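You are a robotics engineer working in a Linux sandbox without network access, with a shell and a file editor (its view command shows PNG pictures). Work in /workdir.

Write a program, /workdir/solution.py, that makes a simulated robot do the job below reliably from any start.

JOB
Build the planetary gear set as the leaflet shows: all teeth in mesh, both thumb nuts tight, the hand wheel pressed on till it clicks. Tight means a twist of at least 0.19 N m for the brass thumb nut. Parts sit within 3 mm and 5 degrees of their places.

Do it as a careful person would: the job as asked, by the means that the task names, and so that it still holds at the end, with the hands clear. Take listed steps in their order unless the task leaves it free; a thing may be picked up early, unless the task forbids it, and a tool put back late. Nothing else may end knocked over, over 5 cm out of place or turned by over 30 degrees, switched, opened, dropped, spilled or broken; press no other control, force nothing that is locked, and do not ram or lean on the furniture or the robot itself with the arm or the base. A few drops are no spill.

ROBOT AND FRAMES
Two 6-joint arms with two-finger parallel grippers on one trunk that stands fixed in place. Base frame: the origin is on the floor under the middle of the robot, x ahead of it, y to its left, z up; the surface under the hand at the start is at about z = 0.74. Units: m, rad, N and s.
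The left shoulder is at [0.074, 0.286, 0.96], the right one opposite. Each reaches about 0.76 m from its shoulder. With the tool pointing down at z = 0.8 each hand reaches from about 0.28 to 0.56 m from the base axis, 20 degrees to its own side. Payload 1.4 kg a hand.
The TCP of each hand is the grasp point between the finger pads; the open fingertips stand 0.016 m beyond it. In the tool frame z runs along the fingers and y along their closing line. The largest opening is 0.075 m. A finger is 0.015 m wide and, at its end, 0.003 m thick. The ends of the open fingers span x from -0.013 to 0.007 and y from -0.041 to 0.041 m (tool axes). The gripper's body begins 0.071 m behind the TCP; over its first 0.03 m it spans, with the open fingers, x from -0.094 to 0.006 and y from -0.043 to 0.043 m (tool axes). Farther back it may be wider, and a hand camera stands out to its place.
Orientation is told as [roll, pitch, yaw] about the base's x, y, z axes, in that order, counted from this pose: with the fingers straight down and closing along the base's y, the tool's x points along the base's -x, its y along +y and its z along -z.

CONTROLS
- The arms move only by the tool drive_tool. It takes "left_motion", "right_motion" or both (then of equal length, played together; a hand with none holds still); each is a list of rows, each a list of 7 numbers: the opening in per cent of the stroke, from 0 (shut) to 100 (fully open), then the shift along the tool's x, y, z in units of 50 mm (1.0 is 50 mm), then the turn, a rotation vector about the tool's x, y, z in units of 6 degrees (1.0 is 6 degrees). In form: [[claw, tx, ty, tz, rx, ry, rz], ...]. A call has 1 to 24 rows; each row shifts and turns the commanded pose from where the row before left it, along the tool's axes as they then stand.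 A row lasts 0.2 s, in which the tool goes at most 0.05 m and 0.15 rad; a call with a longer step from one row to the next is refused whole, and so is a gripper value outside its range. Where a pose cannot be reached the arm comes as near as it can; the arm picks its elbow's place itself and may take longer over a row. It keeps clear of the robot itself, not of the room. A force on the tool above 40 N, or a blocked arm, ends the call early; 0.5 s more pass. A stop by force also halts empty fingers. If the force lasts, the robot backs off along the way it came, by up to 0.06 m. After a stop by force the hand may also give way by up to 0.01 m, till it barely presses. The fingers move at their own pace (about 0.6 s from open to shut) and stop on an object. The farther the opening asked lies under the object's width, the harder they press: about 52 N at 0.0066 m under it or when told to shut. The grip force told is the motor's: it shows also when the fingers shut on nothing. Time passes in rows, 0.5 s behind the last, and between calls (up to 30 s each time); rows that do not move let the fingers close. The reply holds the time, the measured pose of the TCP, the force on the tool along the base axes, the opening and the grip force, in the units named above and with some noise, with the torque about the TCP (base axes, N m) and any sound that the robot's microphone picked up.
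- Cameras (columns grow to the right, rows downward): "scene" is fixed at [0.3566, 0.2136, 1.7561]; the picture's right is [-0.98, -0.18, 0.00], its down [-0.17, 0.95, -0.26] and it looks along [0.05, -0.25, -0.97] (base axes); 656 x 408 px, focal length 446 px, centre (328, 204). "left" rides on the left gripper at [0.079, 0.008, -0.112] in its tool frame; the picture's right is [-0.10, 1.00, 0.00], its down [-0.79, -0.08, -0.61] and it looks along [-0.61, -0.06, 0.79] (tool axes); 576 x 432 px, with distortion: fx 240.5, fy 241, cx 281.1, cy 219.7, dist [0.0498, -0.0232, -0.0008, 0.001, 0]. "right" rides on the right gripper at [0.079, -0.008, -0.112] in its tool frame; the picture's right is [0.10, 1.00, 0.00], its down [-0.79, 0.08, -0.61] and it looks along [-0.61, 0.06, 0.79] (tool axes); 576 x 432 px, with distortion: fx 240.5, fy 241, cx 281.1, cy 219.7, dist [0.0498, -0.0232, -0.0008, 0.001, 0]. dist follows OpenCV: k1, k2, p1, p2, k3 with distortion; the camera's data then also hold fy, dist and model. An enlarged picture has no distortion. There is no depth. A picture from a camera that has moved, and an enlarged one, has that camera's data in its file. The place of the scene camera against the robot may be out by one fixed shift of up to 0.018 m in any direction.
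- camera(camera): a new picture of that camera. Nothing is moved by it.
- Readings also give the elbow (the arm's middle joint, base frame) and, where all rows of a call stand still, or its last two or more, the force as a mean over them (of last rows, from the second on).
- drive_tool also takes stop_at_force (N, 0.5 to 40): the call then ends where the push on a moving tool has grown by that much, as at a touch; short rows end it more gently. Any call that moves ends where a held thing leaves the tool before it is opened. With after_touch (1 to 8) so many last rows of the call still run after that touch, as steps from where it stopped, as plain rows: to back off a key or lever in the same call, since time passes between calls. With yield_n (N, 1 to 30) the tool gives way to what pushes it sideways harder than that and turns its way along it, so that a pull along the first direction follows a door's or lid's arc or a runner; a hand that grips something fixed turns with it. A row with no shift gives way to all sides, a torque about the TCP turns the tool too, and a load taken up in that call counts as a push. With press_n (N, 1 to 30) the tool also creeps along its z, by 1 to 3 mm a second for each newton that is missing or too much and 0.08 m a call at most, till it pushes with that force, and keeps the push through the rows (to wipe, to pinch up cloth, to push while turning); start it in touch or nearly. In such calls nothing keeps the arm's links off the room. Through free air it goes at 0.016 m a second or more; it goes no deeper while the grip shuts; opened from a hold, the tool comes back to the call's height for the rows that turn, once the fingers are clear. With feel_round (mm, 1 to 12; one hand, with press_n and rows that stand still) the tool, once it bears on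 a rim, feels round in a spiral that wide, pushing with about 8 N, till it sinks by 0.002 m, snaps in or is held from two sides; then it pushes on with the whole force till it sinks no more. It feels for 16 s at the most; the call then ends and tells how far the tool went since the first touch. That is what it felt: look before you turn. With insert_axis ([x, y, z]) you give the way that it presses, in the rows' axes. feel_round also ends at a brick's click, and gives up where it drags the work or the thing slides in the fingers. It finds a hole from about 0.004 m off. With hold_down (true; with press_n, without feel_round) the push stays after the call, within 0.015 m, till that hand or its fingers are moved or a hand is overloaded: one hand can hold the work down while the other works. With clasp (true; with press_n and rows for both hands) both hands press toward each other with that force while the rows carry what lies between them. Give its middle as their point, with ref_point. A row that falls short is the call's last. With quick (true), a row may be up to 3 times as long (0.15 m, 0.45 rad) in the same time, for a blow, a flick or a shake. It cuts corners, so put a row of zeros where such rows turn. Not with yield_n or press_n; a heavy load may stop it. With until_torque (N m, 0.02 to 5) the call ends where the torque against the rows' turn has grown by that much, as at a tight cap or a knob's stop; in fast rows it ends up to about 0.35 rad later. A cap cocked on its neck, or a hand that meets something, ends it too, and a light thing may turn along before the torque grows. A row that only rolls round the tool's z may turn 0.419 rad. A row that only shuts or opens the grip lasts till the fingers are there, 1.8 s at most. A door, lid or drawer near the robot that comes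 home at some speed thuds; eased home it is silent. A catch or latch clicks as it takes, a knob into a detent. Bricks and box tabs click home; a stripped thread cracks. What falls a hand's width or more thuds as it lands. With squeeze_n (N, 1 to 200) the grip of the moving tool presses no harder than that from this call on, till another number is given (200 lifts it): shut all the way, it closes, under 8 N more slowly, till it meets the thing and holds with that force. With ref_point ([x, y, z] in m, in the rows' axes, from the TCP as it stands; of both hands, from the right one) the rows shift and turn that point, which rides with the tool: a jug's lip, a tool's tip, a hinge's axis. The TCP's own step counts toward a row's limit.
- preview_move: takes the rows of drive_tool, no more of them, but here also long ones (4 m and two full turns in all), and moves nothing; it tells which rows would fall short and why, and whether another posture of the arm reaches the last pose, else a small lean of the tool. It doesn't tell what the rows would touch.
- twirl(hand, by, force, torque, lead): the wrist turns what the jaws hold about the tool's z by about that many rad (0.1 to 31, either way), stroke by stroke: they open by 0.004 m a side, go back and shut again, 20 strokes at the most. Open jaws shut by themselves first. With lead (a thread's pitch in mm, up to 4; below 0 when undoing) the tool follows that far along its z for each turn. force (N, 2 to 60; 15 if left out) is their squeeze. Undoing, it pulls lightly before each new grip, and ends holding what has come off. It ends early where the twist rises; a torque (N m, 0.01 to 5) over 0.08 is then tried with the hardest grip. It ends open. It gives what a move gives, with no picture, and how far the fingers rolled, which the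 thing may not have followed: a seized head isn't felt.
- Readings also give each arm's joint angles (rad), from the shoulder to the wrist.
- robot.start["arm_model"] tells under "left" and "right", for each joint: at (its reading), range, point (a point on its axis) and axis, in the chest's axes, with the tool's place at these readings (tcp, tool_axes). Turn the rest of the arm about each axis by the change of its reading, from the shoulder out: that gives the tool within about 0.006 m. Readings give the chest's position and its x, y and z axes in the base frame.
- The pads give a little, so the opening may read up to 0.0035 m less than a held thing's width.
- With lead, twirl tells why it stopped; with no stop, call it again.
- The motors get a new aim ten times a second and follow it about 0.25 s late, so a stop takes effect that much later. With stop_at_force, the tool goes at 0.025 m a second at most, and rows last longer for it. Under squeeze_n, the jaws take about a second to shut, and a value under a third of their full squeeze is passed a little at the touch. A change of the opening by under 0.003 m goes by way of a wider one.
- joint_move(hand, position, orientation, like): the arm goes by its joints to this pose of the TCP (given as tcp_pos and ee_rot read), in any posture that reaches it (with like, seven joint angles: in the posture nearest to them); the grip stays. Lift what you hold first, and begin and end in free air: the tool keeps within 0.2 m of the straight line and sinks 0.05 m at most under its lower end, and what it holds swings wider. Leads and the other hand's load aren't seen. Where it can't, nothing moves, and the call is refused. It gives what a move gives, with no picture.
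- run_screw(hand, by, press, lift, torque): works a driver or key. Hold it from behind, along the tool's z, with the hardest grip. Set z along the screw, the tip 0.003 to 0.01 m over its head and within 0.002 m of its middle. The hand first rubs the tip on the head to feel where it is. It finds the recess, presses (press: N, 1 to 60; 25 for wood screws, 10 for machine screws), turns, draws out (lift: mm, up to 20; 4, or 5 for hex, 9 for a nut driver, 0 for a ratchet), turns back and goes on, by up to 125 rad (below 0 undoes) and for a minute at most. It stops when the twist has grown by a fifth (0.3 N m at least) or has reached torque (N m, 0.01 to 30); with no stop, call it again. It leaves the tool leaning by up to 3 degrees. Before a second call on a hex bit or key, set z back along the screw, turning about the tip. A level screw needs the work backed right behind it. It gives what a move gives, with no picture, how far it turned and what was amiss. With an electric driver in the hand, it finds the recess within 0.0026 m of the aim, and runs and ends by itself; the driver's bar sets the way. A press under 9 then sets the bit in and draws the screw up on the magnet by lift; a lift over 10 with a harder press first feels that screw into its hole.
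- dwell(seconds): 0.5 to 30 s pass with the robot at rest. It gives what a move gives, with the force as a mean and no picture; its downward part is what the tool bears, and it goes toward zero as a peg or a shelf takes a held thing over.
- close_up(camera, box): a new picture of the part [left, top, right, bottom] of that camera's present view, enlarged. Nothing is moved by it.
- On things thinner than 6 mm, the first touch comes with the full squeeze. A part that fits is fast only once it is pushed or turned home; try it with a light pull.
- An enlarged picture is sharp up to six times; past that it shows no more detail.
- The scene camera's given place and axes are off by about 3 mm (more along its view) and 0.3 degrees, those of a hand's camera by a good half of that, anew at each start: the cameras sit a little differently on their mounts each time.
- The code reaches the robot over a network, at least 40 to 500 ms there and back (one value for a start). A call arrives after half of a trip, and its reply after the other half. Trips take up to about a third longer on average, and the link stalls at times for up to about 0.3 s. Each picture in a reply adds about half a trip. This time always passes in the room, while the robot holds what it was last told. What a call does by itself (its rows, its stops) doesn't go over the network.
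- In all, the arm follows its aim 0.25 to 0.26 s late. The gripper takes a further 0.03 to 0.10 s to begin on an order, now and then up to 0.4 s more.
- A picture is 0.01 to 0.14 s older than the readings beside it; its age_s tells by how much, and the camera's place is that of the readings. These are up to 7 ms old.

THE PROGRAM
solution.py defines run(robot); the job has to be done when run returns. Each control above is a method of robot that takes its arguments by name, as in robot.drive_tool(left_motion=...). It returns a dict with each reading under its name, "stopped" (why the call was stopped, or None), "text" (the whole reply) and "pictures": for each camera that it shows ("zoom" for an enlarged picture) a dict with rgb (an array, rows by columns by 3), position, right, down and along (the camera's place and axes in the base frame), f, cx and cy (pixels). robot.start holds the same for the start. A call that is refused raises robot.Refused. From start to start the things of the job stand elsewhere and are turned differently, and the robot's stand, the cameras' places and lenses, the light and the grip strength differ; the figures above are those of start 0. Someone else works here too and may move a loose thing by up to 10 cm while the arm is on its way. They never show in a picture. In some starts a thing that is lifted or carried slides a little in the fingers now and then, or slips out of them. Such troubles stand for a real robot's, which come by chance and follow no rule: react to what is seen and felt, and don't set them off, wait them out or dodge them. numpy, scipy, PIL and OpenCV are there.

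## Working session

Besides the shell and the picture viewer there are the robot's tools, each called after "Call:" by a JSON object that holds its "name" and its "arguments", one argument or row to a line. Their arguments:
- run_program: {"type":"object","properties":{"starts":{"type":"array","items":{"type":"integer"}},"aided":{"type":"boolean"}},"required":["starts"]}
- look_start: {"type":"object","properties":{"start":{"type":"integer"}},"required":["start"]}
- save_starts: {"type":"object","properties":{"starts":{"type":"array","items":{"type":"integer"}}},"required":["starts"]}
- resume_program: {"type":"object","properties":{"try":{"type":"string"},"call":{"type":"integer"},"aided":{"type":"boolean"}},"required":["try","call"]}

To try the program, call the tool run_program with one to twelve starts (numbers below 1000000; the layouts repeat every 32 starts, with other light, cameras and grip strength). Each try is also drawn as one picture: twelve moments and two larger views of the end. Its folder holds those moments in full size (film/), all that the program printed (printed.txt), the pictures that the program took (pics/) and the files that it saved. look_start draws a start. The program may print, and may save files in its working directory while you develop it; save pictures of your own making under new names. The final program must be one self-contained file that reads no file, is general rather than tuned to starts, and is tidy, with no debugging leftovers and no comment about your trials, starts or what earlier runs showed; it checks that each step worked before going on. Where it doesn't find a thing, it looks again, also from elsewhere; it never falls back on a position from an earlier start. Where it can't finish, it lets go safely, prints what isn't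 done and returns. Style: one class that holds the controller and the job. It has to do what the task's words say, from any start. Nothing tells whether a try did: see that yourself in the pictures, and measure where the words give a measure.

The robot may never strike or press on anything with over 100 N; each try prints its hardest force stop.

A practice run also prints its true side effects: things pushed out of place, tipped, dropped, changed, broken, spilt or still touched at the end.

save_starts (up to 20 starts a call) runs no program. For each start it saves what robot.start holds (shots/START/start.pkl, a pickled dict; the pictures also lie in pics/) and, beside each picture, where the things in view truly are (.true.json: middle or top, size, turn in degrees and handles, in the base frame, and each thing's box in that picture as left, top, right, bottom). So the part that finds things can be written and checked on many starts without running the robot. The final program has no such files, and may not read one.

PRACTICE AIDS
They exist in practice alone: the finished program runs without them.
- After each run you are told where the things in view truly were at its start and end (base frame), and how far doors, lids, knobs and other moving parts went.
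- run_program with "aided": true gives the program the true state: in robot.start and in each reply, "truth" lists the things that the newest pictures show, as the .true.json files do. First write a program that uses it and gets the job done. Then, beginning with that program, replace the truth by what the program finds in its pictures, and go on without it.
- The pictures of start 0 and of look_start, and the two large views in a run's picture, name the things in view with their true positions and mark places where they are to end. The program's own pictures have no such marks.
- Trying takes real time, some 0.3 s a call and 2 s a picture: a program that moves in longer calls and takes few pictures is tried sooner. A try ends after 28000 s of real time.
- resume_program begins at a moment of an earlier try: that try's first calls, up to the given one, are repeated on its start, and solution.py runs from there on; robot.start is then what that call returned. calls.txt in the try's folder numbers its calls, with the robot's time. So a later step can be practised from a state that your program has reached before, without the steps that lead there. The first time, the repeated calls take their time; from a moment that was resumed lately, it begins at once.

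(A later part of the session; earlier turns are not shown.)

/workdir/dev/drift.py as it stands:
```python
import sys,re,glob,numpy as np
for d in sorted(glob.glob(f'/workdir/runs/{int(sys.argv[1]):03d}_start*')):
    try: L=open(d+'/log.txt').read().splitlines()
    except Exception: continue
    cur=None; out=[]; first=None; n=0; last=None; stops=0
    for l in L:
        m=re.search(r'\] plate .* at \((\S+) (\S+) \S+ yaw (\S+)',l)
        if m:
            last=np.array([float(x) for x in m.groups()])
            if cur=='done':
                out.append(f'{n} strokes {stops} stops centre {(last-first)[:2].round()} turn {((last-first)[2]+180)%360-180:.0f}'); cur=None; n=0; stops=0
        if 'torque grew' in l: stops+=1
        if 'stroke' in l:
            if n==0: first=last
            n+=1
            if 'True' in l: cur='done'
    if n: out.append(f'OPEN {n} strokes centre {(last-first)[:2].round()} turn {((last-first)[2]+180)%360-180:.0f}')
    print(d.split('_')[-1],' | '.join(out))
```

Call:
{"name": "run_program", "arguments": {
  "starts": [6,39,42,14,15,32,36,41,45,66,69,75],
  "aided": true
}}

```text
start 6: the program ran to its end; ended at 1737 s after 938 calls; force stops 0; side effects: none; picture: runs/025_start6/film.png
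truly, at the start (base frame, m): gear plate middle [0.535, 0.032, 0.77], turned -81.0 degrees; sun gear middle [0.351, 0.221, 0.764], turned 15.0 degrees; planet gear middle [0.278, -0.154, 0.752], turned 96.0 degrees; planet gear middle [0.449, -0.187, 0.752], turned -36.0 degrees; planet gear middle [0.379, -0.249, 0.752], turned 94.0 degrees; planet gear middle [0.581, -0.127, 0.752], turned 119.0 degrees; ring gear middle [0.492, 0.307, 0.751], turned -35.0 degrees; spacer sleeve middle [0.439, -0.115, 0.754], turned -5.0 degrees; spacer sleeve middle [0.412, 0.115, 0.754], turned -151.0 degrees; gear bridge middle [0.288, -0.006, 0.744], turned -77.0 degrees; brass thumb nut middle [0.363, -0.119, 0.747], turned 151.0 degrees; brass thumb nut middle [0.272, -0.242, 0.747], turned -159.0 degrees; hand wheel middle [0.682, -0.153, 0.748], turned 70.0 degrees
truly, at the end (base frame, m): gear plate middle [0.44, 0.045, 0.77], turned -77.0 degrees; sun gear middle [0.44, 0.045, 0.776], turned -16.0 degrees; planet gear middle [0.421, 0.015, 0.764], turned 118.0 degrees; planet gear middle [0.409, 0.064, 0.764], turned 58.0 degrees; planet gear middle [0.47, 0.026, 0.764], turned 117.0 degrees; planet gear middle [0.458, 0.076, 0.764], turned 149.0 degrees; ring gear middle [0.439, 0.045, 0.763], turned -97.0 degrees; spacer sleeve middle [0.459, -0.039, 0.766], turned 37.0 degrees; spacer sleeve middle [0.42, 0.129, 0.766], turned -169.0 degrees; gear bridge middle [0.44, 0.045, 0.784], turned -77.0 degrees; brass thumb nut middle [0.459, -0.039, 0.795], turned 128.0 degrees; brass thumb nut middle [0.42, 0.129, 0.795], turned 170.0 degrees; hand wheel middle [0.44, 0.045, 0.798], turned 177.0 degrees
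fitted 12 troubles 1 MB 197 TIMES {'drive_tool': [645.0, 2961.0, 1687.0], 'close_up': [253.0, 455.0, 0.0], 'camera': [2.0, 4.0, 0.0], 'dwell': [36.0, 216.0, 47.0], 'joint_move': [2.0, 3.0, 2.0]} cpu 214 wall 3928 18:49:29

start 39: the program ran to its end; ended at 1504 s after 930 calls; force stops 0; side effects: none; picture: runs/025_start39/film.png
truly, at the start (base frame, m): gear plate middle [0.455, 0.041, 0.77], turned -78.0 degrees; sun gear middle [0.297, 0.288, 0.764], turned -82.0 degrees; planet gear middle [0.405, -0.233, 0.752], turned 68.0 degrees; planet gear middle [0.255, -0.104, 0.752], turned -65.0 degrees; planet gear middle [0.511, -0.189, 0.752], turned 165.0 degrees; planet gear middle [0.268, -0.204, 0.752], turned 65.0 degrees; ring gear middle [0.505, 0.309, 0.751], turned 128.0 degrees; spacer sleeve middle [0.194, 0.174, 0.754], turned -119.0 degrees; spacer sleeve middle [0.217, 0.265, 0.754], turned 177.0 degrees; gear bridge middle [0.286, 0.12, 0.744], turned 110.0 degrees; brass thumb nut middle [0.45, -0.136, 0.747], turned -149.0 degrees; brass thumb nut middle [0.331, -0.124, 0.747], turned 46.0 degrees; hand wheel middle [0.58, -0.193, 0.748], turned -11.0 degrees; gear set leaflet middle [0.734, 0.022, 0.873], turned -94.0 degrees
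truly, at the end (base frame, m): gear plate middle [0.362, 0.016, 0.77], turned -76.0 degrees; sun gear middle [0.362, 0.016, 0.776], turned -106.0 degrees; planet gear middle [0.331, 0.034, 0.764], turned 119.0 degrees; planet gear middle [0.343, -0.015, 0.764], turned -61.0 degrees; planet gear middle [0.38, 0.046, 0.764], turned 119.0 degrees; planet gear middle [0.392, -0.003, 0.764], turned 57.0 degrees; ring gear middle [0.361, 0.015, 0.763], turned 63.0 degrees; spacer sleeve middle [0.342, 0.099, 0.766], turned 55.0 degrees; gear bridge middle [0.362, 0.016, 0.784], turned 104.0 degrees; brass thumb nut middle [0.382, -0.068, 0.795], turned -147.0 degrees; brass thumb nut middle [0.341, 0.099, 0.795], turned 12.0 degrees; hand wheel middle [0.362, 0.016, 0.798], turned 76.0 degrees
fitted 12 troubles 3 MB 195 TIMES {'drive_tool': [639.0, 2518.0, 1477.0], 'close_up': [263.0, 402.0, 0.0], 'camera': [2.0, 4.0, 0.0], 'dwell': [24.0, 107.0, 26.0], 'joint_move': [2.0, 2.0, 2.0]} cpu 214 wall 3317 18:48:49

start 42: the program ran to its end; ended at 1242 s after 779 calls; force stops 0; side effects: none; picture: runs/025_start42/film.png
truly, at the start (base frame, m): gear plate middle [0.53, 0.025, 0.77], turned -90.0 degrees; sun gear middle [0.435, 0.397, 0.764], turned 68.0 degrees; planet gear middle [0.422, -0.129, 0.752], turned 7.0 degrees; planet gear middle [0.488, -0.222, 0.752], turned -92.0 degrees; planet gear middle [0.412, -0.035, 0.752], turned 87.0 degrees; planet gear middle [0.712, -0.121, 0.752], turned 166.0 degrees; ring gear middle [0.578, 0.244, 0.751], turned 143.0 degrees; spacer sleeve middle [0.415, 0.153, 0.754], turned -21.0 degrees; spacer sleeve middle [0.416, 0.253, 0.754], turned 102.0 degrees; gear bridge middle [0.342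, 0.016, 0.744], turned -99.0 degrees; brass thumb nut middle [0.555, -0.213, 0.747], turned -25.0 degrees; brass thumb nut middle [0.402, -0.196, 0.747], turned 106.0 degrees; hand wheel middle [0.68, -0.021, 0.748], turned 165.0 degrees
truly, at the end (base frame, m): gear plate middle [0.387, 0.009, 0.77], turned -97.0 degrees; sun gear middle [0.387, 0.009, 0.776], turned -7.0 degrees; planet gear middle [0.359, -0.014, 0.764], turned 8.0 degrees; planet gear middle [0.365, 0.037, 0.764], turned -51.0 degrees; planet gear middle [0.415, 0.031, 0.764], turned 160.0 degrees; planet gear middle [0.409, -0.02, 0.764], turned -173.0 degrees; ring gear middle [0.387, 0.009, 0.763], turned 123.0 degrees; spacer sleeve middle [0.398, 0.094, 0.766], turned -59.0 degrees; spacer sleeve middle [0.377, -0.077, 0.766], turned -26.0 degrees; gear bridge middle [0.387, 0.008, 0.784], turned -97.0 degrees; brass thumb nut middle [0.397, 0.094, 0.795], turned -16.0 degrees; brass thumb nut middle [0.377, -0.077, 0.795], turned 74.0 degrees; hand wheel middle [0.68, -0.021, 0.748], turned 165.0 degrees
fitted 10 troubles 10 MB 197 TIMES {'drive_tool': [517.0, 1848.0, 1220.0], 'close_up': [249.0, 405.0, 0.0], 'camera': [2.0, 4.0, 0.0], 'dwell': [9.0, 46.0, 10.0], 'joint_move': [2.0, 2.0, 2.0]} cpu 181 wall 2551 18:48:15

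start 14: the program ran to its end; ended at 1622 s after 950 calls; force stops 0; side effects: none; picture: runs/025_start14/film.png
truly, at the start (base frame, m): gear plate middle [0.479, 0.086, 0.77], turned -85.0 degrees; sun gear middle [0.312, 0.131, 0.764], turned -87.0 degrees; planet gear middle [0.482, -0.143, 0.752], turned 133.0 degrees; planet gear middle [0.412, -0.193, 0.752], turned -81.0 degrees; planet gear middle [0.26, -0.192, 0.752], turned -161.0 degrees; planet gear middle [0.263, -0.112, 0.752], turned -32.0 degrees; ring gear middle [0.546, 0.337, 0.751], turned -30.0 degrees; spacer sleeve middle [0.253, 0.063, 0.754], turned 3.0 degrees; spacer sleeve middle [0.321, 0.293, 0.754], turned -178.0 degrees; gear bridge middle [0.343, -0.013, 0.744], turned 92.0 degrees; brass thumb nut middle [0.643, -0.06, 0.747], turned 177.0 degrees; brass thumb nut middle [0.528, -0.062, 0.747], turned -108.0 degrees; hand wheel middle [0.573, -0.163, 0.748], turned -66.0 degrees
truly, at the end (base frame, m): gear plate middle [0.397, 0.03, 0.77], turned -94.0 degrees; sun gear middle [0.397, 0.03, 0.776], turned -95.0 degrees; planet gear middle [0.37, 0.006, 0.764], turned 163.0 degrees; planet gear middle [0.373, 0.057, 0.764], turned -47.0 degrees; planet gear middle [0.421, 0.003, 0.764], turned 163.0 degrees; planet gear middle [0.424, 0.054, 0.764], turned 42.0 degrees; ring gear middle [0.397, 0.03, 0.763], turned -83.0 degrees; spacer sleeve middle [0.392, -0.056, 0.766], turned 0.0 degrees; gear bridge middle [0.397, 0.03, 0.784], turned 86.0 degrees; brass thumb nut middle [0.403, 0.116, 0.795], turned 152.0 degrees; brass thumb nut middle [0.391, -0.056, 0.795], turned 114.0 degrees; hand wheel middle [0.397, 0.03, 0.798], turned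 -20.0 degrees
fitted 12 troubles 2 MB 199 TIMES {'drive_tool': [661.0, 2795.0, 1591.0], 'close_up': [260.0, 429.0, 0.0], 'camera': [2.0, 4.0, 0.0], 'dwell': [24.0, 125.0, 28.0], 'joint_move': [3.0, 5.0, 2.0]} cpu 215 wall 3658 18:48:15

start 15: the program ran to its end; ended at 1701 s after 894 calls; force stops 0; side effects: none; picture: runs/025_start15/film.png
truly, at the start (base frame, m): gear plate middle [0.592, -0.012, 0.77], turned 170.0 degrees; sun gear middle [0.446, 0.324, 0.764], turned 56.0 degrees; planet gear middle [0.438, -0.2, 0.752], turned -87.0 degrees; planet gear middle [0.362, -0.281, 0.752], turned 159.0 degrees; planet gear middle [0.315, -0.143, 0.752], turned 82.0 degrees; planet gear middle [0.629, -0.192, 0.752], turned -42.0 degrees; ring gear middle [0.62, 0.249, 0.751], turned -31.0 degrees; spacer sleeve middle [0.317, 0.249, 0.754], turned 7.0 degrees; spacer sleeve middle [0.444, 0.263, 0.754], turned -168.0 degrees; gear bridge middle [0.397, 0.069, 0.744], turned 114.0 degrees; brass thumb nut middle [0.542, -0.146, 0.747], turned -86.0 degrees; brass thumb nut middle [0.483, -0.269, 0.747], turned 27.0 degrees; hand wheel middle [0.386, -0.101, 0.748], turned -83.0 degrees
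truly, at the end (base frame, m): gear plate middle [0.408, 0.134, 0.77], turned 165.0 degrees; sun gear middle [0.408, 0.134, 0.776], turned 15.0 degrees; planet gear middle [0.376, 0.116, 0.764], turned -60.0 degrees; planet gear middle [0.425, 0.103, 0.764], turned -151.0 degrees; planet gear middle [0.439, 0.151, 0.764], turned 118.0 degrees; planet gear middle [0.39, 0.165, 0.764], turned -2.0 degrees; ring gear middle [0.408, 0.133, 0.763], turned -56.0 degrees; gear bridge middle [0.408, 0.133, 0.784], turned 165.0 degrees; brass thumb nut middle [0.491, 0.111, 0.795], turned -88.0 degrees; brass thumb nut middle [0.325, 0.157, 0.795], turned -67.0 degrees; hand wheel middle [0.408, 0.134, 0.798], turned -44.0 degrees
fitted 12 troubles 0 MB 196 TIMES {'drive_tool': [602.0, 2646.0, 1650.0], 'close_up': [252.0, 452.0, 0.0], 'camera': [2.0, 5.0, 0.0], 'dwell': [36.0, 210.0, 47.0], 'joint_move': [2.0, 2.0, 2.0]} cpu 216 wall 3604 18:49:36

start 32: the program ran to its end; ended at 1697 s after 979 calls; force stops 0; side effects: none; picture: runs/025_start32/film.png
truly, at the start (base frame, m): gear plate middle [0.478, -0.077, 0.77], turned 70.0 degrees; sun gear middle [0.441, 0.101, 0.764], turned 158.0 degrees; planet gear middle [0.426, -0.295, 0.752], turned -76.0 degrees; planet gear middle [0.641, -0.191, 0.752], turned -30.0 degrees; planet gear middle [0.346, -0.325, 0.752], turned -142.0 degrees; planet gear middle [0.668, -0.292, 0.752], turned -38.0 degrees; ring gear middle [0.582, 0.19, 0.751], turned 152.0 degrees; spacer sleeve middle [0.445, 0.32, 0.754], turned 40.0 degrees; spacer sleeve middle [0.382, 0.163, 0.754], turned 104.0 degrees; gear bridge middle [0.32, -0.161, 0.744], turned -83.0 degrees; brass thumb nut middle [0.573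, -0.335, 0.747], turned -37.0 degrees; brass thumb nut middle [0.627, -0.117, 0.747], turned -166.0 degrees; hand wheel middle [0.527, -0.269, 0.748], turned -8.0 degrees
truly, at the end (base frame, m): gear plate middle [0.385, -0.047, 0.77], turned 100.0 degrees; sun gear middle [0.385, -0.047, 0.776], turned -111.0 degrees; planet gear middle [0.414, -0.068, 0.764], turned -35.0 degrees; planet gear middle [0.365, -0.077, 0.764], turned -95.0 degrees; planet gear middle [0.356, -0.027, 0.764], turned -93.0 degrees; planet gear middle [0.406, -0.018, 0.764], turned 87.0 degrees; ring gear middle [0.385, -0.047, 0.763], turned 160.0 degrees; gear bridge middle [0.386, -0.047, 0.784], turned -80.0 degrees; brass thumb nut middle [0.4, -0.132, 0.795], turned 93.0 degrees; brass thumb nut middle [0.37, 0.038, 0.795], turned -174.0 degrees; hand wheel middle [0.385, -0.047, 0.798], turned 97.0 degrees
fitted 12 troubles 0 MB 197 TIMES {'drive_tool': [684.0, 2813.0, 1650.0], 'close_up': [255.0, 440.0, 0.0], 'camera': [2.0, 5.0, 0.0], 'dwell': [36.0, 193.0, 44.0], 'joint_move': [2.0, 3.0, 2.0]} cpu 208 wall 3738 18:48:51

start 36: the program ran to its end; ended at 1750 s after 1020 calls; force stops 0; side effects: none; picture: runs/025_start36/film.png
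truly, at the start (base frame, m): gear plate middle [0.571, -0.005, 0.77], turned 31.0 degrees; sun gear middle [0.371, 0.194, 0.764], turned 117.0 degrees; planet gear middle [0.329, -0.057, 0.752], turned -64.0 degrees; planet gear middle [0.318, -0.248, 0.752], turned 128.0 degrees; planet gear middle [0.621, -0.26, 0.752], turned 130.0 degrees; planet gear middle [0.47, -0.187, 0.752], turned 79.0 degrees; ring gear middle [0.547, 0.22, 0.751], turned -75.0 degrees; spacer sleeve middle [0.335, 0.122, 0.754], turned 129.0 degrees; spacer sleeve middle [0.348, 0.305, 0.754], turned 97.0 degrees; gear bridge middle [0.405, -0.048, 0.744], turned 91.0 degrees; brass thumb nut middle [0.534, -0.183, 0.747], turned -154.0 degrees; brass thumb nut middle [0.363, -0.176, 0.747], turned 89.0 degrees; hand wheel middle [0.43, -0.268, 0.748], turned -55.0 degrees
truly, at the end (base frame, m): gear plate middle [0.419, 0.08, 0.77], turned 29.0 degrees; sun gear middle [0.419, 0.08, 0.776], turned 96.0 degrees; planet gear middle [0.429, 0.114, 0.764], turned -51.0 degrees; planet gear middle [0.409, 0.045, 0.764], turned 67.0 degrees; planet gear middle [0.454, 0.07, 0.764], turned -172.0 degrees; planet gear middle [0.385, 0.09, 0.764], turned -142.0 degrees; ring gear middle [0.419, 0.08, 0.763], turned -33.0 degrees; gear bridge middle [0.42, 0.08, 0.784], turned 29.0 degrees; brass thumb nut middle [0.495, 0.121, 0.795], turned 96.0 degrees; brass thumb nut middle [0.344, 0.039, 0.795], turned 96.0 degrees; hand wheel middle [0.419, 0.08, 0.798], turned 0.0 degrees
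fitted 12 troubles 0 MB 197 TIMES {'drive_tool': [724.0, 3016.0, 1715.0], 'close_up': [265.0, 430.0, 0.0], 'camera': [2.0, 4.0, 0.0], 'dwell': [27.0, 151.0, 32.0], 'joint_move': [2.0, 2.0, 2.0]} cpu 225 wall 3910 18:48:55

start 41: the program ran to its end; ended at 942 s after 569 calls; force stops 0; side effects: none; picture: runs/025_start41/film.png
truly, at the start (base frame, m): gear plate middle [0.609, -0.017, 0.77], turned 125.0 degrees; sun gear middle [0.341, 0.049, 0.764], turned -70.0 degrees; planet gear middle [0.218, -0.14, 0.752], turned -151.0 degrees; planet gear middle [0.363, -0.284, 0.752], turned -130.0 degrees; planet gear middle [0.436, -0.032, 0.752], turned 47.0 degrees; planet gear middle [0.364, -0.052, 0.752], turned 149.0 degrees; ring gear middle [0.661, 0.3, 0.751], turned -26.0 degrees; spacer sleeve middle [0.617, 0.17, 0.754], turned -91.0 degrees; spacer sleeve middle [0.54, 0.252, 0.754], turned 121.0 degrees; gear bridge middle [0.487, 0.104, 0.744], turned -138.0 degrees; brass thumb nut middle [0.36, -0.19, 0.747], turned 145.0 degrees; brass thumb nut middle [0.488, -0.162, 0.747], turned 49.0 degrees; hand wheel middle [0.575, -0.198, 0.748], turned 172.0 degrees
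truly, at the end (base frame, m): gear plate middle [0.415, -0.022, 0.77], turned 122.0 degrees; sun gear middle [0.415, -0.022, 0.776], turned -119.0 degrees; planet gear middle [0.424, 0.013, 0.764], turned -104.0 degrees; planet gear middle [0.407, -0.056, 0.764], turned -133.0 degrees; planet gear middle [0.38, -0.013, 0.764], turned 138.0 degrees; planet gear middle [0.45, -0.03, 0.764], turned 76.0 degrees; ring gear middle [0.415, -0.022, 0.763], turned -58.0 degrees; spacer sleeve middle [0.461, -0.095, 0.766], turned -120.0 degrees; spacer sleeve middle [0.37, 0.052, 0.766], turned 168.0 degrees; gear bridge middle [0.496, -0.307, 0.744], turned -158.0 degrees; brass thumb nut middle [0.36, -0.19, 0.747], turned 145.0 degrees; brass thumb nut middle [0.475, -0.208, 0.747], turned 57.0 degrees; hand wheel middle [0.575, -0.198, 0.748], turned 172.0 degrees; idler block middle [0.084, -0.749, 0.75], turned -127.0 degrees; extruder cover middle [0.166, -0.781, 0.744], turned -139.0 degrees
fitted 7 troubles 10 MB 197 TIMES {'drive_tool': [360.0, 1095.0, 926.0], 'close_up': [207.0, 351.0, 0.0], 'camera': [2.0, 5.0, 0.0]} cpu 138 wall 1651 18:48:14

start 45: the program ran to its end; ended at 1637 s after 955 calls; force stops 0; side effects: none; picture: runs/025_start45/film.png
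truly, at the start (base frame, m): gear plate middle [0.578, -0.012, 0.77], turned 85.0 degrees; sun gear middle [0.498, -0.208, 0.764], turned -101.0 degrees; planet gear middle [0.409, -0.158, 0.752], turned -149.0 degrees; planet gear middle [0.31, -0.296, 0.752], turned 9.0 degrees; planet gear middle [0.653, -0.161, 0.752], turned -98.0 degrees; planet gear middle [0.57, -0.295, 0.752], turned 114.0 degrees; ring gear middle [0.432, 0.191, 0.751], turned -4.0 degrees; spacer sleeve middle [0.364, 0.083, 0.754], turned 77.0 degrees; spacer sleeve middle [0.514, 0.374, 0.754], turned 24.0 degrees; gear bridge middle [0.442, -0.016, 0.744], turned -84.0 degrees; brass thumb nut middle [0.317, -0.039, 0.747], turned 142.0 degrees; brass thumb nut middle [0.396, -0.237, 0.747], turned 102.0 degrees; hand wheel middle [0.579, -0.207, 0.748], turned 116.0 degrees
truly, at the end (base frame, m): gear plate middle [0.407, 0.042, 0.77], turned 116.0 degrees; sun gear middle [0.407, 0.042, 0.776], turned -61.0 degrees; planet gear middle [0.373, 0.054, 0.764], turned -112.0 degrees; planet gear middle [0.441, 0.031, 0.764], turned 70.0 degrees; planet gear middle [0.419, 0.076, 0.764], turned -51.0 degrees; planet gear middle [0.395, 0.008, 0.764], turned 98.0 degrees; ring gear middle [0.407, 0.042, 0.763], turned -34.0 degrees; gear bridge middle [0.408, 0.042, 0.784], turned -64.0 degrees; brass thumb nut middle [0.445, -0.035, 0.795], turned 126.0 degrees; brass thumb nut middle [0.369, 0.119, 0.795], turned -139.0 degrees; hand wheel middle [0.407, 0.042, 0.798], turned -41.0 degrees
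fitted 12 troubles 0 MB 198 TIMES {'drive_tool': [670.0, 2720.0, 1602.0], 'close_up': [254.0, 419.0, 0.0], 'camera': [2.0, 4.0, 0.0], 'dwell': [27.0, 138.0, 32.0], 'joint_move': [2.0, 2.0, 2.0]} cpu 213 wall 3579 18:48:55

start 66: the program ran to its end; ended at 1506 s after 900 calls; force stops 0; side effects: none; picture: runs/025_start66/film.png
truly, at the start (base frame, m): gear plate middle [0.481, -0.011, 0.77], turned -91.0 degrees; sun gear middle [0.299, 0.122, 0.764], turned 55.0 degrees; planet gear middle [0.479, -0.212, 0.752], turned -94.0 degrees; planet gear middle [0.365, -0.252, 0.752], turned 92.0 degrees; planet gear middle [0.282, 0.045, 0.752], turned -58.0 degrees; planet gear middle [0.368, -0.179, 0.752], turned -105.0 degrees; ring gear middle [0.54, 0.241, 0.751], turned -40.0 degrees; spacer sleeve middle [0.388, 0.132, 0.754], turned 109.0 degrees; spacer sleeve middle [0.367, 0.087, 0.754], turned 91.0 degrees; gear bridge middle [0.648, 0.035, 0.744], turned -96.0 degrees; brass thumb nut middle [0.425, -0.248, 0.747], turned 98.0 degrees; brass thumb nut middle [0.349, -0.079, 0.747], turned -142.0 degrees; hand wheel middle [0.571, -0.216, 0.748], turned 73.0 degrees
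truly, at the end (base frame, m): gear plate middle [0.374, -0.002, 0.77], turned -119.0 degrees; planet gear middle [0.384, -0.037, 0.764], turned -134.0 degrees; planet gear middle [0.409, 0.008, 0.764], turned 17.0 degrees; planet gear middle [0.364, 0.033, 0.764], turned -102.0 degrees; planet gear middle [0.34, -0.012, 0.764], turned -103.0 degrees; ring gear middle [0.374, -0.002, 0.763], turned -119.0 degrees; spacer sleeve middle [0.417, 0.073, 0.766], turned 49.0 degrees; spacer sleeve middle [0.332, -0.077, 0.766], turned 47.0 degrees; gear bridge middle [0.374, -0.002, 0.784], turned -119.0 degrees; brass thumb nut middle [0.416, 0.073, 0.795], turned -174.0 degrees; brass thumb nut middle [0.332, -0.077, 0.795], turned 129.0 degrees; hand wheel middle [0.374, -0.002, 0.798], turned 109.0 degrees
fitted 12 troubles 0 MB 197 TIMES {'drive_tool': [623.0, 2535.0, 1477.0], 'close_up': [249.0, 398.0, 0.0], 'camera': [2.0, 4.0, 0.0], 'dwell': [24.0, 114.0, 27.0], 'joint_move': [2.0, 2.0, 2.0]} cpu 215 wall 3354 18:49:33

start 69: the program ran to its end; ended at 1793 s after 938 calls; force stops 0; side effects: none; picture: runs/025_start69/film.png
truly, at the start (base frame, m): gear plate middle [0.569, -0.069, 0.77], turned 100.0 degrees; sun gear middle [0.363, 0.205, 0.764], turned 30.0 degrees; planet gear middle [0.426, -0.043, 0.752], turned -44.0 degrees; planet gear middle [0.341, -0.345, 0.752], turned -163.0 degrees; planet gear middle [0.501, -0.24, 0.752], turned 13.0 degrees; planet gear middle [0.493, -0.345, 0.752], turned 32.0 degrees; ring gear middle [0.572, 0.137, 0.751], turned -95.0 degrees; spacer sleeve middle [0.443, 0.049, 0.754], turned 168.0 degrees; spacer sleeve middle [0.396, 0.276, 0.754], turned -72.0 degrees; gear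 bridge middle [0.332, -0.036, 0.744], turned -71.0 degrees; brass thumb nut middle [0.344, -0.244, 0.747], turned 95.0 degrees; brass thumb nut middle [0.649, -0.33, 0.747], turned -159.0 degrees; hand wheel middle [0.411, -0.345, 0.748], turned 7.0 degrees
truly, at the end (base frame, m): gear plate middle [0.389, -0.016, 0.77], turned 101.0 degrees; planet gear middle [0.419, -0.036, 0.764], turned -32.0 degrees; planet gear middle [0.409, 0.014, 0.764], turned -62.0 degrees; planet gear middle [0.359, 0.004, 0.764], turned 57.0 degrees; planet gear middle [0.369, -0.046, 0.764], turned 87.0 degrees; ring gear middle [0.389, -0.016, 0.763], turned -78.0 degrees; spacer sleeve middle [0.406, -0.1, 0.766], turned 146.0 degrees; gear bridge middle [0.389, -0.016, 0.784], turned -79.0 degrees; brass thumb nut middle [0.406, -0.1, 0.795], turned 57.0 degrees; brass thumb nut middle [0.372, 0.068, 0.795], turned -133.0 degrees; hand wheel middle [0.389, -0.016, 0.798], turned 73.0 degrees
fitted 12 troubles 0 MB 199 TIMES {'drive_tool': [655.0, 3088.0, 1757.0], 'close_up': [255.0, 489.0, 0.0], 'camera': [2.0, 4.0, 0.0], 'dwell': [24.0, 149.0, 32.0], 'joint_move': [2.0, 3.0, 2.0]} cpu 213 wall 4023 18:48:15

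start 75: the program ran to its end; ended at 1536 s after 947 calls; force stops 0; side effects: none; picture: runs/025_start75/film.png
truly, at the start (base frame, m): gear plate middle [0.501, -0.076, 0.77], turned -85.0 degrees; sun gear middle [0.659, 0.045, 0.764], turned 162.0 degrees; planet gear middle [0.46, -0.253, 0.752], turned -93.0 degrees; planet gear middle [0.337, -0.345, 0.752], turned -24.0 degrees; planet gear middle [0.547, -0.256, 0.752], turned -104.0 degrees; planet gear middle [0.477, -0.349, 0.752], turned -20.0 degrees; ring gear middle [0.612, 0.217, 0.751], turned 176.0 degrees; spacer sleeve middle [0.253, 0.121, 0.754], turned 133.0 degrees; spacer sleeve middle [0.269, 0.074, 0.754], turned -81.0 degrees; gear bridge middle [0.346, -0.049, 0.744], turned -100.0 degrees; brass thumb nut middle [0.302, -0.21, 0.747], turned -165.0 degrees; brass thumb nut middle [0.622, -0.28, 0.747], turned -12.0 degrees; hand wheel middle [0.667, -0.115, 0.748], turned 21.0 degrees
truly, at the end (base frame, m): gear plate middle [0.402, -0.011, 0.77], turned -89.0 degrees; sun gear middle [0.402, -0.011, 0.776], turned 120.0 degrees; planet gear middle [0.377, -0.037, 0.764], turned -41.0 degrees; planet gear middle [0.376, 0.014, 0.764], turned 18.0 degrees; planet gear middle [0.427, 0.015, 0.764], turned 47.0 degrees; planet gear middle [0.428, -0.036, 0.764], turned 18.0 degrees; ring gear middle [0.402, -0.011, 0.763], turned -178.0 degrees; gear bridge middle [0.402, -0.011, 0.784], turned -89.0 degrees; brass thumb nut middle [0.404, -0.097, 0.795], turned 178.0 degrees; brass thumb nut middle [0.4, 0.075, 0.795], turned -2.0 degrees; hand wheel middle [0.402, -0.011, 0.798], turned 63.0 degrees
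fitted 12 troubles 2 MB 198 TIMES {'drive_tool': [651.0, 2576.0, 1505.0], 'close_up': [265.0, 403.0, 0.0], 'camera': [2.0, 4.0, 0.0], 'dwell': [27.0, 129.0, 29.0], 'joint_move': [2.0, 2.0, 2.0]} cpu 221 wall 3425 18:49:31
```

```bash
cd /workdir; python3 - <<'E'
import glob,re,collections,numpy as np
S=collections.defaultdict(list); T=collections.defaultdict(lambda: collections.defaultdict(list))
for f in sorted(glob.glob('/workdir/runs/025_start*/log.txt')):
    for l in open(f):
        if l.startswith('EXP'):
            p=l.split(); S[p[1]].append((float(p[4]),float(p[5]),float(p[7]),float(p[9]))); T[f.split('/')[-2][9:]+':'+p[2]+':'+p[3]][p[1]].append((float(p[4]),float(p[5])))
for k in sorted(S):
    a=np.array(S[k]); print(k,len(a),'post mean/90/max',a[:,0].mean().round(1),np.percentile(a[:,0],90).round(1),a[:,0].max(),'yaw mean abs/90/max',np.abs(a[:,1]).mean().round(2),np.percentile(np.abs(a[:,1]),90).round(1),np.abs(a[:,1]).max(),'w',a[:,2].mean().round(1),'g',a[:,3].mean().round(1))
for k,v in T.items(): print(k.ljust(9),'  '.join(f"{s}:{np.mean([x[0] for x in v[s]]):.1f}/{np.mean([x[1] for x in v[s]]):+.1f}" for s in sorted(v)))
E
for s in 6 39 42 14 41 75; do echo "== $s"; grep -n "failed\|Error" runs/025_start$s/log.txt | cut -c1-150; done
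```

```text
A 42 post mean/90/max 1.2 3.1 7.1 yaw mean abs/90/max 0.67 1.6 6.3 w 24.4 g 54.9
B 42 post mean/90/max 0.6 0.8 4.6 yaw mean abs/90/max 0.1 0.2 1.2 w 24.9 g 12.2
C 42 post mean/90/max 0.8 1.7 3.5 yaw mean abs/90/max 0.3 0.7 1.8 w 24.4 g 54.9
D 42 post mean/90/max 0.6 0.9 3.5 yaw mean abs/90/max 0.16 0.3 1.2 w 24.8 g 17.1
E 32 post mean/90/max 0.5 0.7 2.2 yaw mean abs/90/max 0.11 0.2 0.8 w 25.1 g 6.6
F 31 post mean/90/max 1.4 4.4 5.9 yaw mean abs/90/max 0.91 2.0 5.4 w 24.4 g 54.8
14:1:0    A:0.6/-0.4  B:0.2/+0.0  C:0.2/+0.0  D:0.4/-0.1  E:0.2/-0.1  F:0.4/+0.0
14:0:0    A:1.1/+0.2  B:1.1/+0.3  C:0.3/-0.1  D:0.3/+0.1  E:0.4/-0.2  F:0.9/+0.3
15:0:0    A:0.4/-0.3  B:0.4/+0.1  C:0.2/-0.1  D:0.2/+0.0  E:0.2/+0.0  F:1.3/-1.2
15:0:15   A:0.3/+0.0  B:0.6/-0.1  C:0.4/+0.0  D:0.6/-0.1  E:0.8/-0.1  F:1.4/-0.3
32:1:0    A:0.5/+0.1  B:0.3/+0.1  C:0.3/+0.0  D:0.2/-0.1  E:0.2/-0.1  F:0.2/+0.2
32:0:0    A:2.7/+1.4  B:2.6/+0.8  C:2.6/+0.9  D:2.1/+0.7  E:2.2/+0.8  F:3.7/+1.8
36:0:0    A:0.9/+0.0  B:0.2/+0.0  C:0.7/-0.1  D:0.3/-0.0  E:0.4/+0.2  F:0.3/-0.0
39:1:0    A:0.2/+0.1  B:0.2/+0.0  C:0.2/+0.1  D:0.2/-0.1  E:0.5/+0.0  F:1.2/-0.4
39:0:0    A:0.5/+0.3  B:1.4/+0.2  C:1.4/+0.3  D:1.9/+0.5  E:0.4/+0.2  F:0.2/+0.2
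42:1:0    A:2.0/-1.0  B:0.2/+0.1  C:0.3/-0.1  D:0.4/+0.1  E:0.3/+0.1  F:0.9/-1.2
45:1:0    A:0.8/-0.1  B:0.3/-0.1  C:1.1/+0.2  D:0.5/+0.1  E:0.3/+0.1  F:0.1/-0.4
45:0:0    A:6.2/+5.4  B:0.3/+0.0  C:1.0/+0.6  D:0.6/-0.1  E:0.3/+0.1  F:4.7/+4.0
6:1:0     A:0.7/-0.1  B:0.5/+0.0  C:0.8/+0.1  D:0.6/-0.1  E:0.5/-0.1  F:1.7/-1.4
6:0:0     A:3.6/+2.6  B:0.5/+0.0  C:1.4/+1.5  D:0.8/+0.3  E:0.4/+0.0  F:4.5/+3.6
66:1:0    A:0.6/-0.2  B:0.5/+0.0  C:1.3/-0.1  D:0.4/+0.0  E:0.4/-0.1  F:0.4/+0.1
66:0:0    A:0.8/-0.4  B:0.4/+0.1  C:0.4/+0.2  D:0.4/-0.1  E:0.4/-0.1  F:1.0/-0.4
69:1:0    A:0.6/+0.0  B:0.2/+0.0  C:0.6/+0.1  D:0.2/-0.1  E:1.1/-0.3  F:0.4/-0.1
69:0:0    A:0.6/+0.1  B:0.6/+0.0  C:0.3/-0.1  D:0.9/-0.1  E:0.4/+0.0  F:0.3/-0.1
75:1:0    A:1.1/-0.3  B:0.6/-0.2  C:0.5/-0.3  D:0.2/-0.2  E:0.2/+0.0  F:0.5/-0.4
75:0:0    A:0.9/+0.0  B:0.5/-0.1  C:0.9/+0.6  D:0.2/-0.1  E:0.4/+0.1  F:1.0/+0.3
== 6
106:A step has failed: the planet gear is not where it was.
== 39
192:A step has failed: the right arm fell short (None).
197:A step has failed: the spacer sleeve is not where it was.
203:A step has failed: the spacer sleeve is not where it was.
== 42
330:A step has failed: the right hand has lost its hold.
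349:A step has failed: the thumb nut does not sit in its place.
352:A step has failed: the place of the thumb nut is out of reach.
355:A step has failed: the place of the thumb nut is out of reach.
358:A step has failed: the place of the thumb nut is out of reach.
361:A step has failed: the place of the thumb nut is out of reach.
364:A step has failed: the place of the thumb nut is out of reach.
367:A step has failed: the place of the thumb nut is out of reach.
370:A step has failed: the place of the thumb nut is out of reach.
373:A step has failed: the place of the thumb nut is out of reach.
== 14
127:A step has failed: the planet gear is not where it was.
314:A step has failed: the right hand has lost its hold.
== 41
157:A step has failed: the planet gear is not where it was.
267:A step has failed: the spacer sleeve does not sit in its place.
270:A step has failed: the place of the spacer sleeve is out of reach.
273:A step has failed: the place of the spacer sleeve is out of reach.
276:A step has failed: the place of the spacer sleeve is out of reach.
279:A step has failed: the place of the spacer sleeve is out of reach.
282:A step has failed: the place of the spacer sleeve is out of reach.
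285:A step has failed: the place of the spacer sleeve is out of reach.
288:A step has failed: the place of the spacer sleeve is out of reach.
291:A step has failed: the place of the spacer sleeve is out of reach.
== 75
191:A step has failed: the spacer sleeve is not where it was.
212:A step has failed: the spacer sleeve cannot be gripped as it lies.
```

```bash
cd /workdir; sed -n '322,351p' runs/025_start42/log.txt | sed 's/ cpu .*//' | cut -c1-190; echo; sed -n '250,269p' runs/025_start41/log.txt | sed 's/ cpu .*//' | cut -c1-190; python3 dev/drift.py 25
```

```text
   [701] thumb nut 0.99/230 d [ 0.5 -1.7  0.2] r [-0.2 -0.1 -2.5] at (560.0 -212.2 740.2 yaw -2.5 lean 0.3) TRUE [-4.9 -0.8 -0.2] tilt 0
   [704] thumb nut 0.97/223 d [ 0.  -0.9 -0.5] r [-0.1  0.4 -0.1] at (560.0 -213.1 739.7 yaw 97.4 lean 0.5) TRUE [-5.   0.   0.3] tilt 0
[704-704] settle err [0.8 1.5 3.7] 0.5 lead [-0.9 -0.5 -3.3]
[704-706] descend err [0.3 0.1 1.5] 0.6 lead [-1.1 -1.2 -4.3]
[706-707] settle err [-0.7 -0.5 -1.2] 0.4 lead [-0.4 -0.7 -3.1]
   [710] thumb nut 1.00/155 d [ 0.2 -0.4 -0.2] r [-0.   0.8  0.2] at (557.8 -213.6 754.4 yaw 97.6 lean 1.0) TRUE [-4.8 -0.5 -0.4] tilt 0
[698-710] pick thumb nut right tilt 0 cost 3.4 w 24.3
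   [711] !! stopped in row 11 (right hand): the held thing left the tool; the commanded pose is now the measured one | ["right joints allow a turn about the tool's z of: [0.524, -0.349]", 's
A step has failed: the right hand has lost its hold.
STATE 711 t 1165.7 19:27:54
[714-721] survey (391.1 10.4 740.0 yaw 83.3 lean 0.0) th(556,-62|1.00) ha(685,-19|0.99)
   [724] thumb nut 0.80/187 d [ 0.2 -3.  -3.6] r [ 0.1  0.1 -0.8] at (555.7 -64.5 736.4 yaw -0.8 lean 0.1) TRUE [-3.7 -0.5  3.6] tilt 180
   [727] thumb nut 0.89/207 d [ 0.4 -0.4 -1.1] r [ 0.1 -0.1  0. ] at (556.2 -64.9 735.3 yaw 19.2 lean 0.2) TRUE [-4.1 -0.1  4.7] tilt 180
[727-727] settle err [-0.2  2.   4.7] 0.4 lead [-0.2 -1.6 -3.6]
[727-729] descend err [-0.  -0.5 -1. ] 0.2 lead [ 0.3 -1.1 -2.4]
[729-730] settle err [0.4 0.3 0.7] 0.3 lead [-0.  -1.4 -3.2]
   [733] thumb nut 0.69/110 d [ 0.   0.8 -0.2] r [ 0.7 -0.9  1. ] at (552.4 -65.4 747.4 yaw 20.3 lean 0.6) TRUE [-3.4 -1.5  4.6] tilt 179
[721-733] pick thumb nut right tilt 20 cost 4.2 w 24.3
   [735] thumb nut 0.73/120 d [ 1.2  0.9 -0.3] r [ 0.6 -1.   0.4] at (400.2 96.0 810.1 yaw 43.7 lean 0.7) TRUE [-4.3 -1.9  3.9] tilt 178
   [736] plate 0.75/510 d [-0.1  0.8  0.6] r [-0.1 -0.2 -0.4] at (391.0 11.2 740.6 yaw 83.0 lean 0.2) TRUE [-4.  -2.1 -0.6] tilt 0
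   [738] thumb nut 0.74/124 d [ 0.8  0.3 -0.1] r [ 0.  -0.4 -0.1] at (401.7 96.3 812.9 yaw 43.0 lean 0.5) TRUE [-3.6 -3.2  5.1] tilt 178
   [739] plate 0.76/518 d [-0.4  0.1  0.2] r [-0.1 -0.1 -0. ] at (390.6 11.3 740.2 yaw 83.0 lean 0.1) TRUE [-3.5 -2.3 -0.2] tilt 0
[739-742] descend err [0.1 0.6 1.2] 0.2 lead [ 0.1  0.8 -1.6]
[739-745] lower True err [-0.4  1.2 -2.2] 0.2 lead [ 0.5 -0.4 -2. ] F [0.6, 0.8, -1.0]
[733-745] insert thumb nut (1, 0, 20) elbow 0.84 t 1214.1
   [749] plate 0.75/507 d [ 0.7  0.8 -1. ] r [-0.1 -0.5  0.3] at (391.3 12.1 739.0 yaw 83.2 lean 0.5) TRUE [-4.2 -2.8  1. ] tilt 0
[748-750] sits thumb nut False ['0.34/233', '0.30/232', '0.31/232', '0.26/232', '0.15/233']
A step has failed: the thumb nut does not sit in its place.
STATE 750 t 1217.3 19:29:47
[753-758] survey (391.3 12.1 740.0 yaw 83.2 lean 0.0) ha(685,-19|0.99) th(401,97|1.00)

[499-504] survey (419.4 -32.8 740.0 yaw 121.7 lean 0.0) ha(581,-210|1.00) th(364,-202|1.00) th(480,-220|0.99) sp(624,161|0.86) br(499,-322|0.83)
   [507] spacer sleeve 0.78/118 d [-0.5 -0.6 -1. ] r [ 0.   0.2 -0. ] at (623.5 160.4 739.0 yaw 0.0 lean 0.2) TRUE [-6.6  9.6  1.1] tilt 0
   [510] spacer sleeve 0.91/139 d [ 0.2 -0.4 -0. ] r [-0.   0.3  0. ] at (623.7 160.0 739.0 yaw -15.0 lean 0.3) TRUE [-6.8 10.   1.2] tilt 0
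[510-510] settle err [ 0.3 -0.9  4.7] 0.4 lead [-0.5  1.3 -4.7]
[510-512] descend err [ 0.9 -1.2  1.1] 0.5 lead [-1.2  2.4 -4.7]
[512-515] settle err [ 0.9 -1.3  0.9] 0.5 lead [-0.7  1.6 -3.2]
   [518] spacer sleeve 1.00/99 d [-0.1 -1.1  0.1] r [0.1 1.  0. ] at (621.6 159.1 753.3 yaw -15.0 lean 1.6) TRUE [-7.  11.1  0.8] tilt 1
[504-518] pick spacer sleeve left tilt 30 cost 9.0 w 14.9
   [520] spacer sleeve 1.00/99 d [-0.3  0.   0.1] r [-0.1  0.1 -0. ] at (462.9 -107.1 811.7 yaw -43.5 lean 0.5) TRUE [-6.  11.1  0.5] tilt 1
   [521] plate 0.90/331 d [ 0.7 -0.  -0.1] r [0.2 0.3 0.2] at (420.1 -32.8 739.9 yaw 121.9 lean 0.4) TRUE [-5.1 10.6  0.1] tilt 0
   [523] spacer sleeve 1.00/99 d [0.3 0.1 0.2] r [-0.  0. -0.] at (464.1 -107.1 812.0 yaw -43.4 lean 0.4) TRUE [-6.2 11.1  0.2] tilt 1
   [524] plate 0.90/320 d [ 0.5  0.3 -0.2] r [0.2 0.4 0. ] at (420.6 -32.5 739.8 yaw 121.9 lean 0.4) TRUE [-5.6 10.3  0.2] tilt 0
[524-527] descend err [ 0.4 -0.8  3.2] 0.2 lead [ 1.4  1.4 -2. ]
[524-535] lower True err [ 0.6 -0.6 -0.9] 0.3 lead [ 0.8  1.9 -3.7] F [-2.0, 1.8, 1.2]
[518-535] insert spacer sleeve (0, 0, 30) elbow 1.04 t 906.2
   [539] plate 0.79/411 d [-1.  -1.5 -0.2] r [ 0.1  0.4 -0.3] at (419.6 -34.0 739.8 yaw 121.6 lean 0.4) TRUE [-4.6 11.8  0.2] tilt 0
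[538-540] sits spacer sleeve False ['0.42/108', '0.42/112', '0.42/121', '0.34/132', '0.34/137']
A step has failed: the spacer sleeve does not sit in its place.
STATE 540 t 910.4 19:14:40
[543-548] survey (419.6 -34.0 740.0 yaw 121.6 lean 0.0) ha(581,-210|1.00) th(364,-202|1.00) th(480,-220|0.99) sp(465,-107|1.00) br(499,-322|0.83)
start14 3 strokes 1 stops centre [  9. -10.] turn -10 | 4 strokes 3 stops centre [-2.  2.] turn 1
start15 3 strokes 1 stops centre [-6. -5.] turn -4 | 3 strokes 1 stops centre [3. 0.] turn -1
start32 3 strokes 1 stops centre [ 3. -1.] turn 0 | 3 strokes 1 stops centre [-12.  -0.] turn 12
start36 3 strokes 1 stops centre [-1. -5.] turn -2 | 3 strokes 1 stops centre [-1.  2.] turn -0
start39 3 strokes 1 stops centre [-0. -3.] turn -2 | 3 strokes 1 stops centre [-4. -5.] turn 4
start41 
start42 3 strokes 1 stops centre [ 9. -8.] turn -7
start45 4 strokes 3 stops centre [ 6. -1.] turn 0 | 3 strokes 1 stops centre [12. 40.] turn 16
start6 4 strokes 3 stops centre [ 18. -15.] turn -13 | 3 strokes 1 stops centre [19. 28.] turn 17
start66 3 strokes 1 stops centre [ 3. -4.] turn -2 | 4 strokes 3 stops centre [-19.   8.] turn -15
start69 3 strokes 1 stops centre [-3. -0.] turn -2 | 3 strokes 1 stops centre [ 1. -3.] turn -0
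start75 3 strokes 1 stops centre [ 8. -8.] turn -6 | 3 strokes 1 stops centre [7. 8.] turn 3
```

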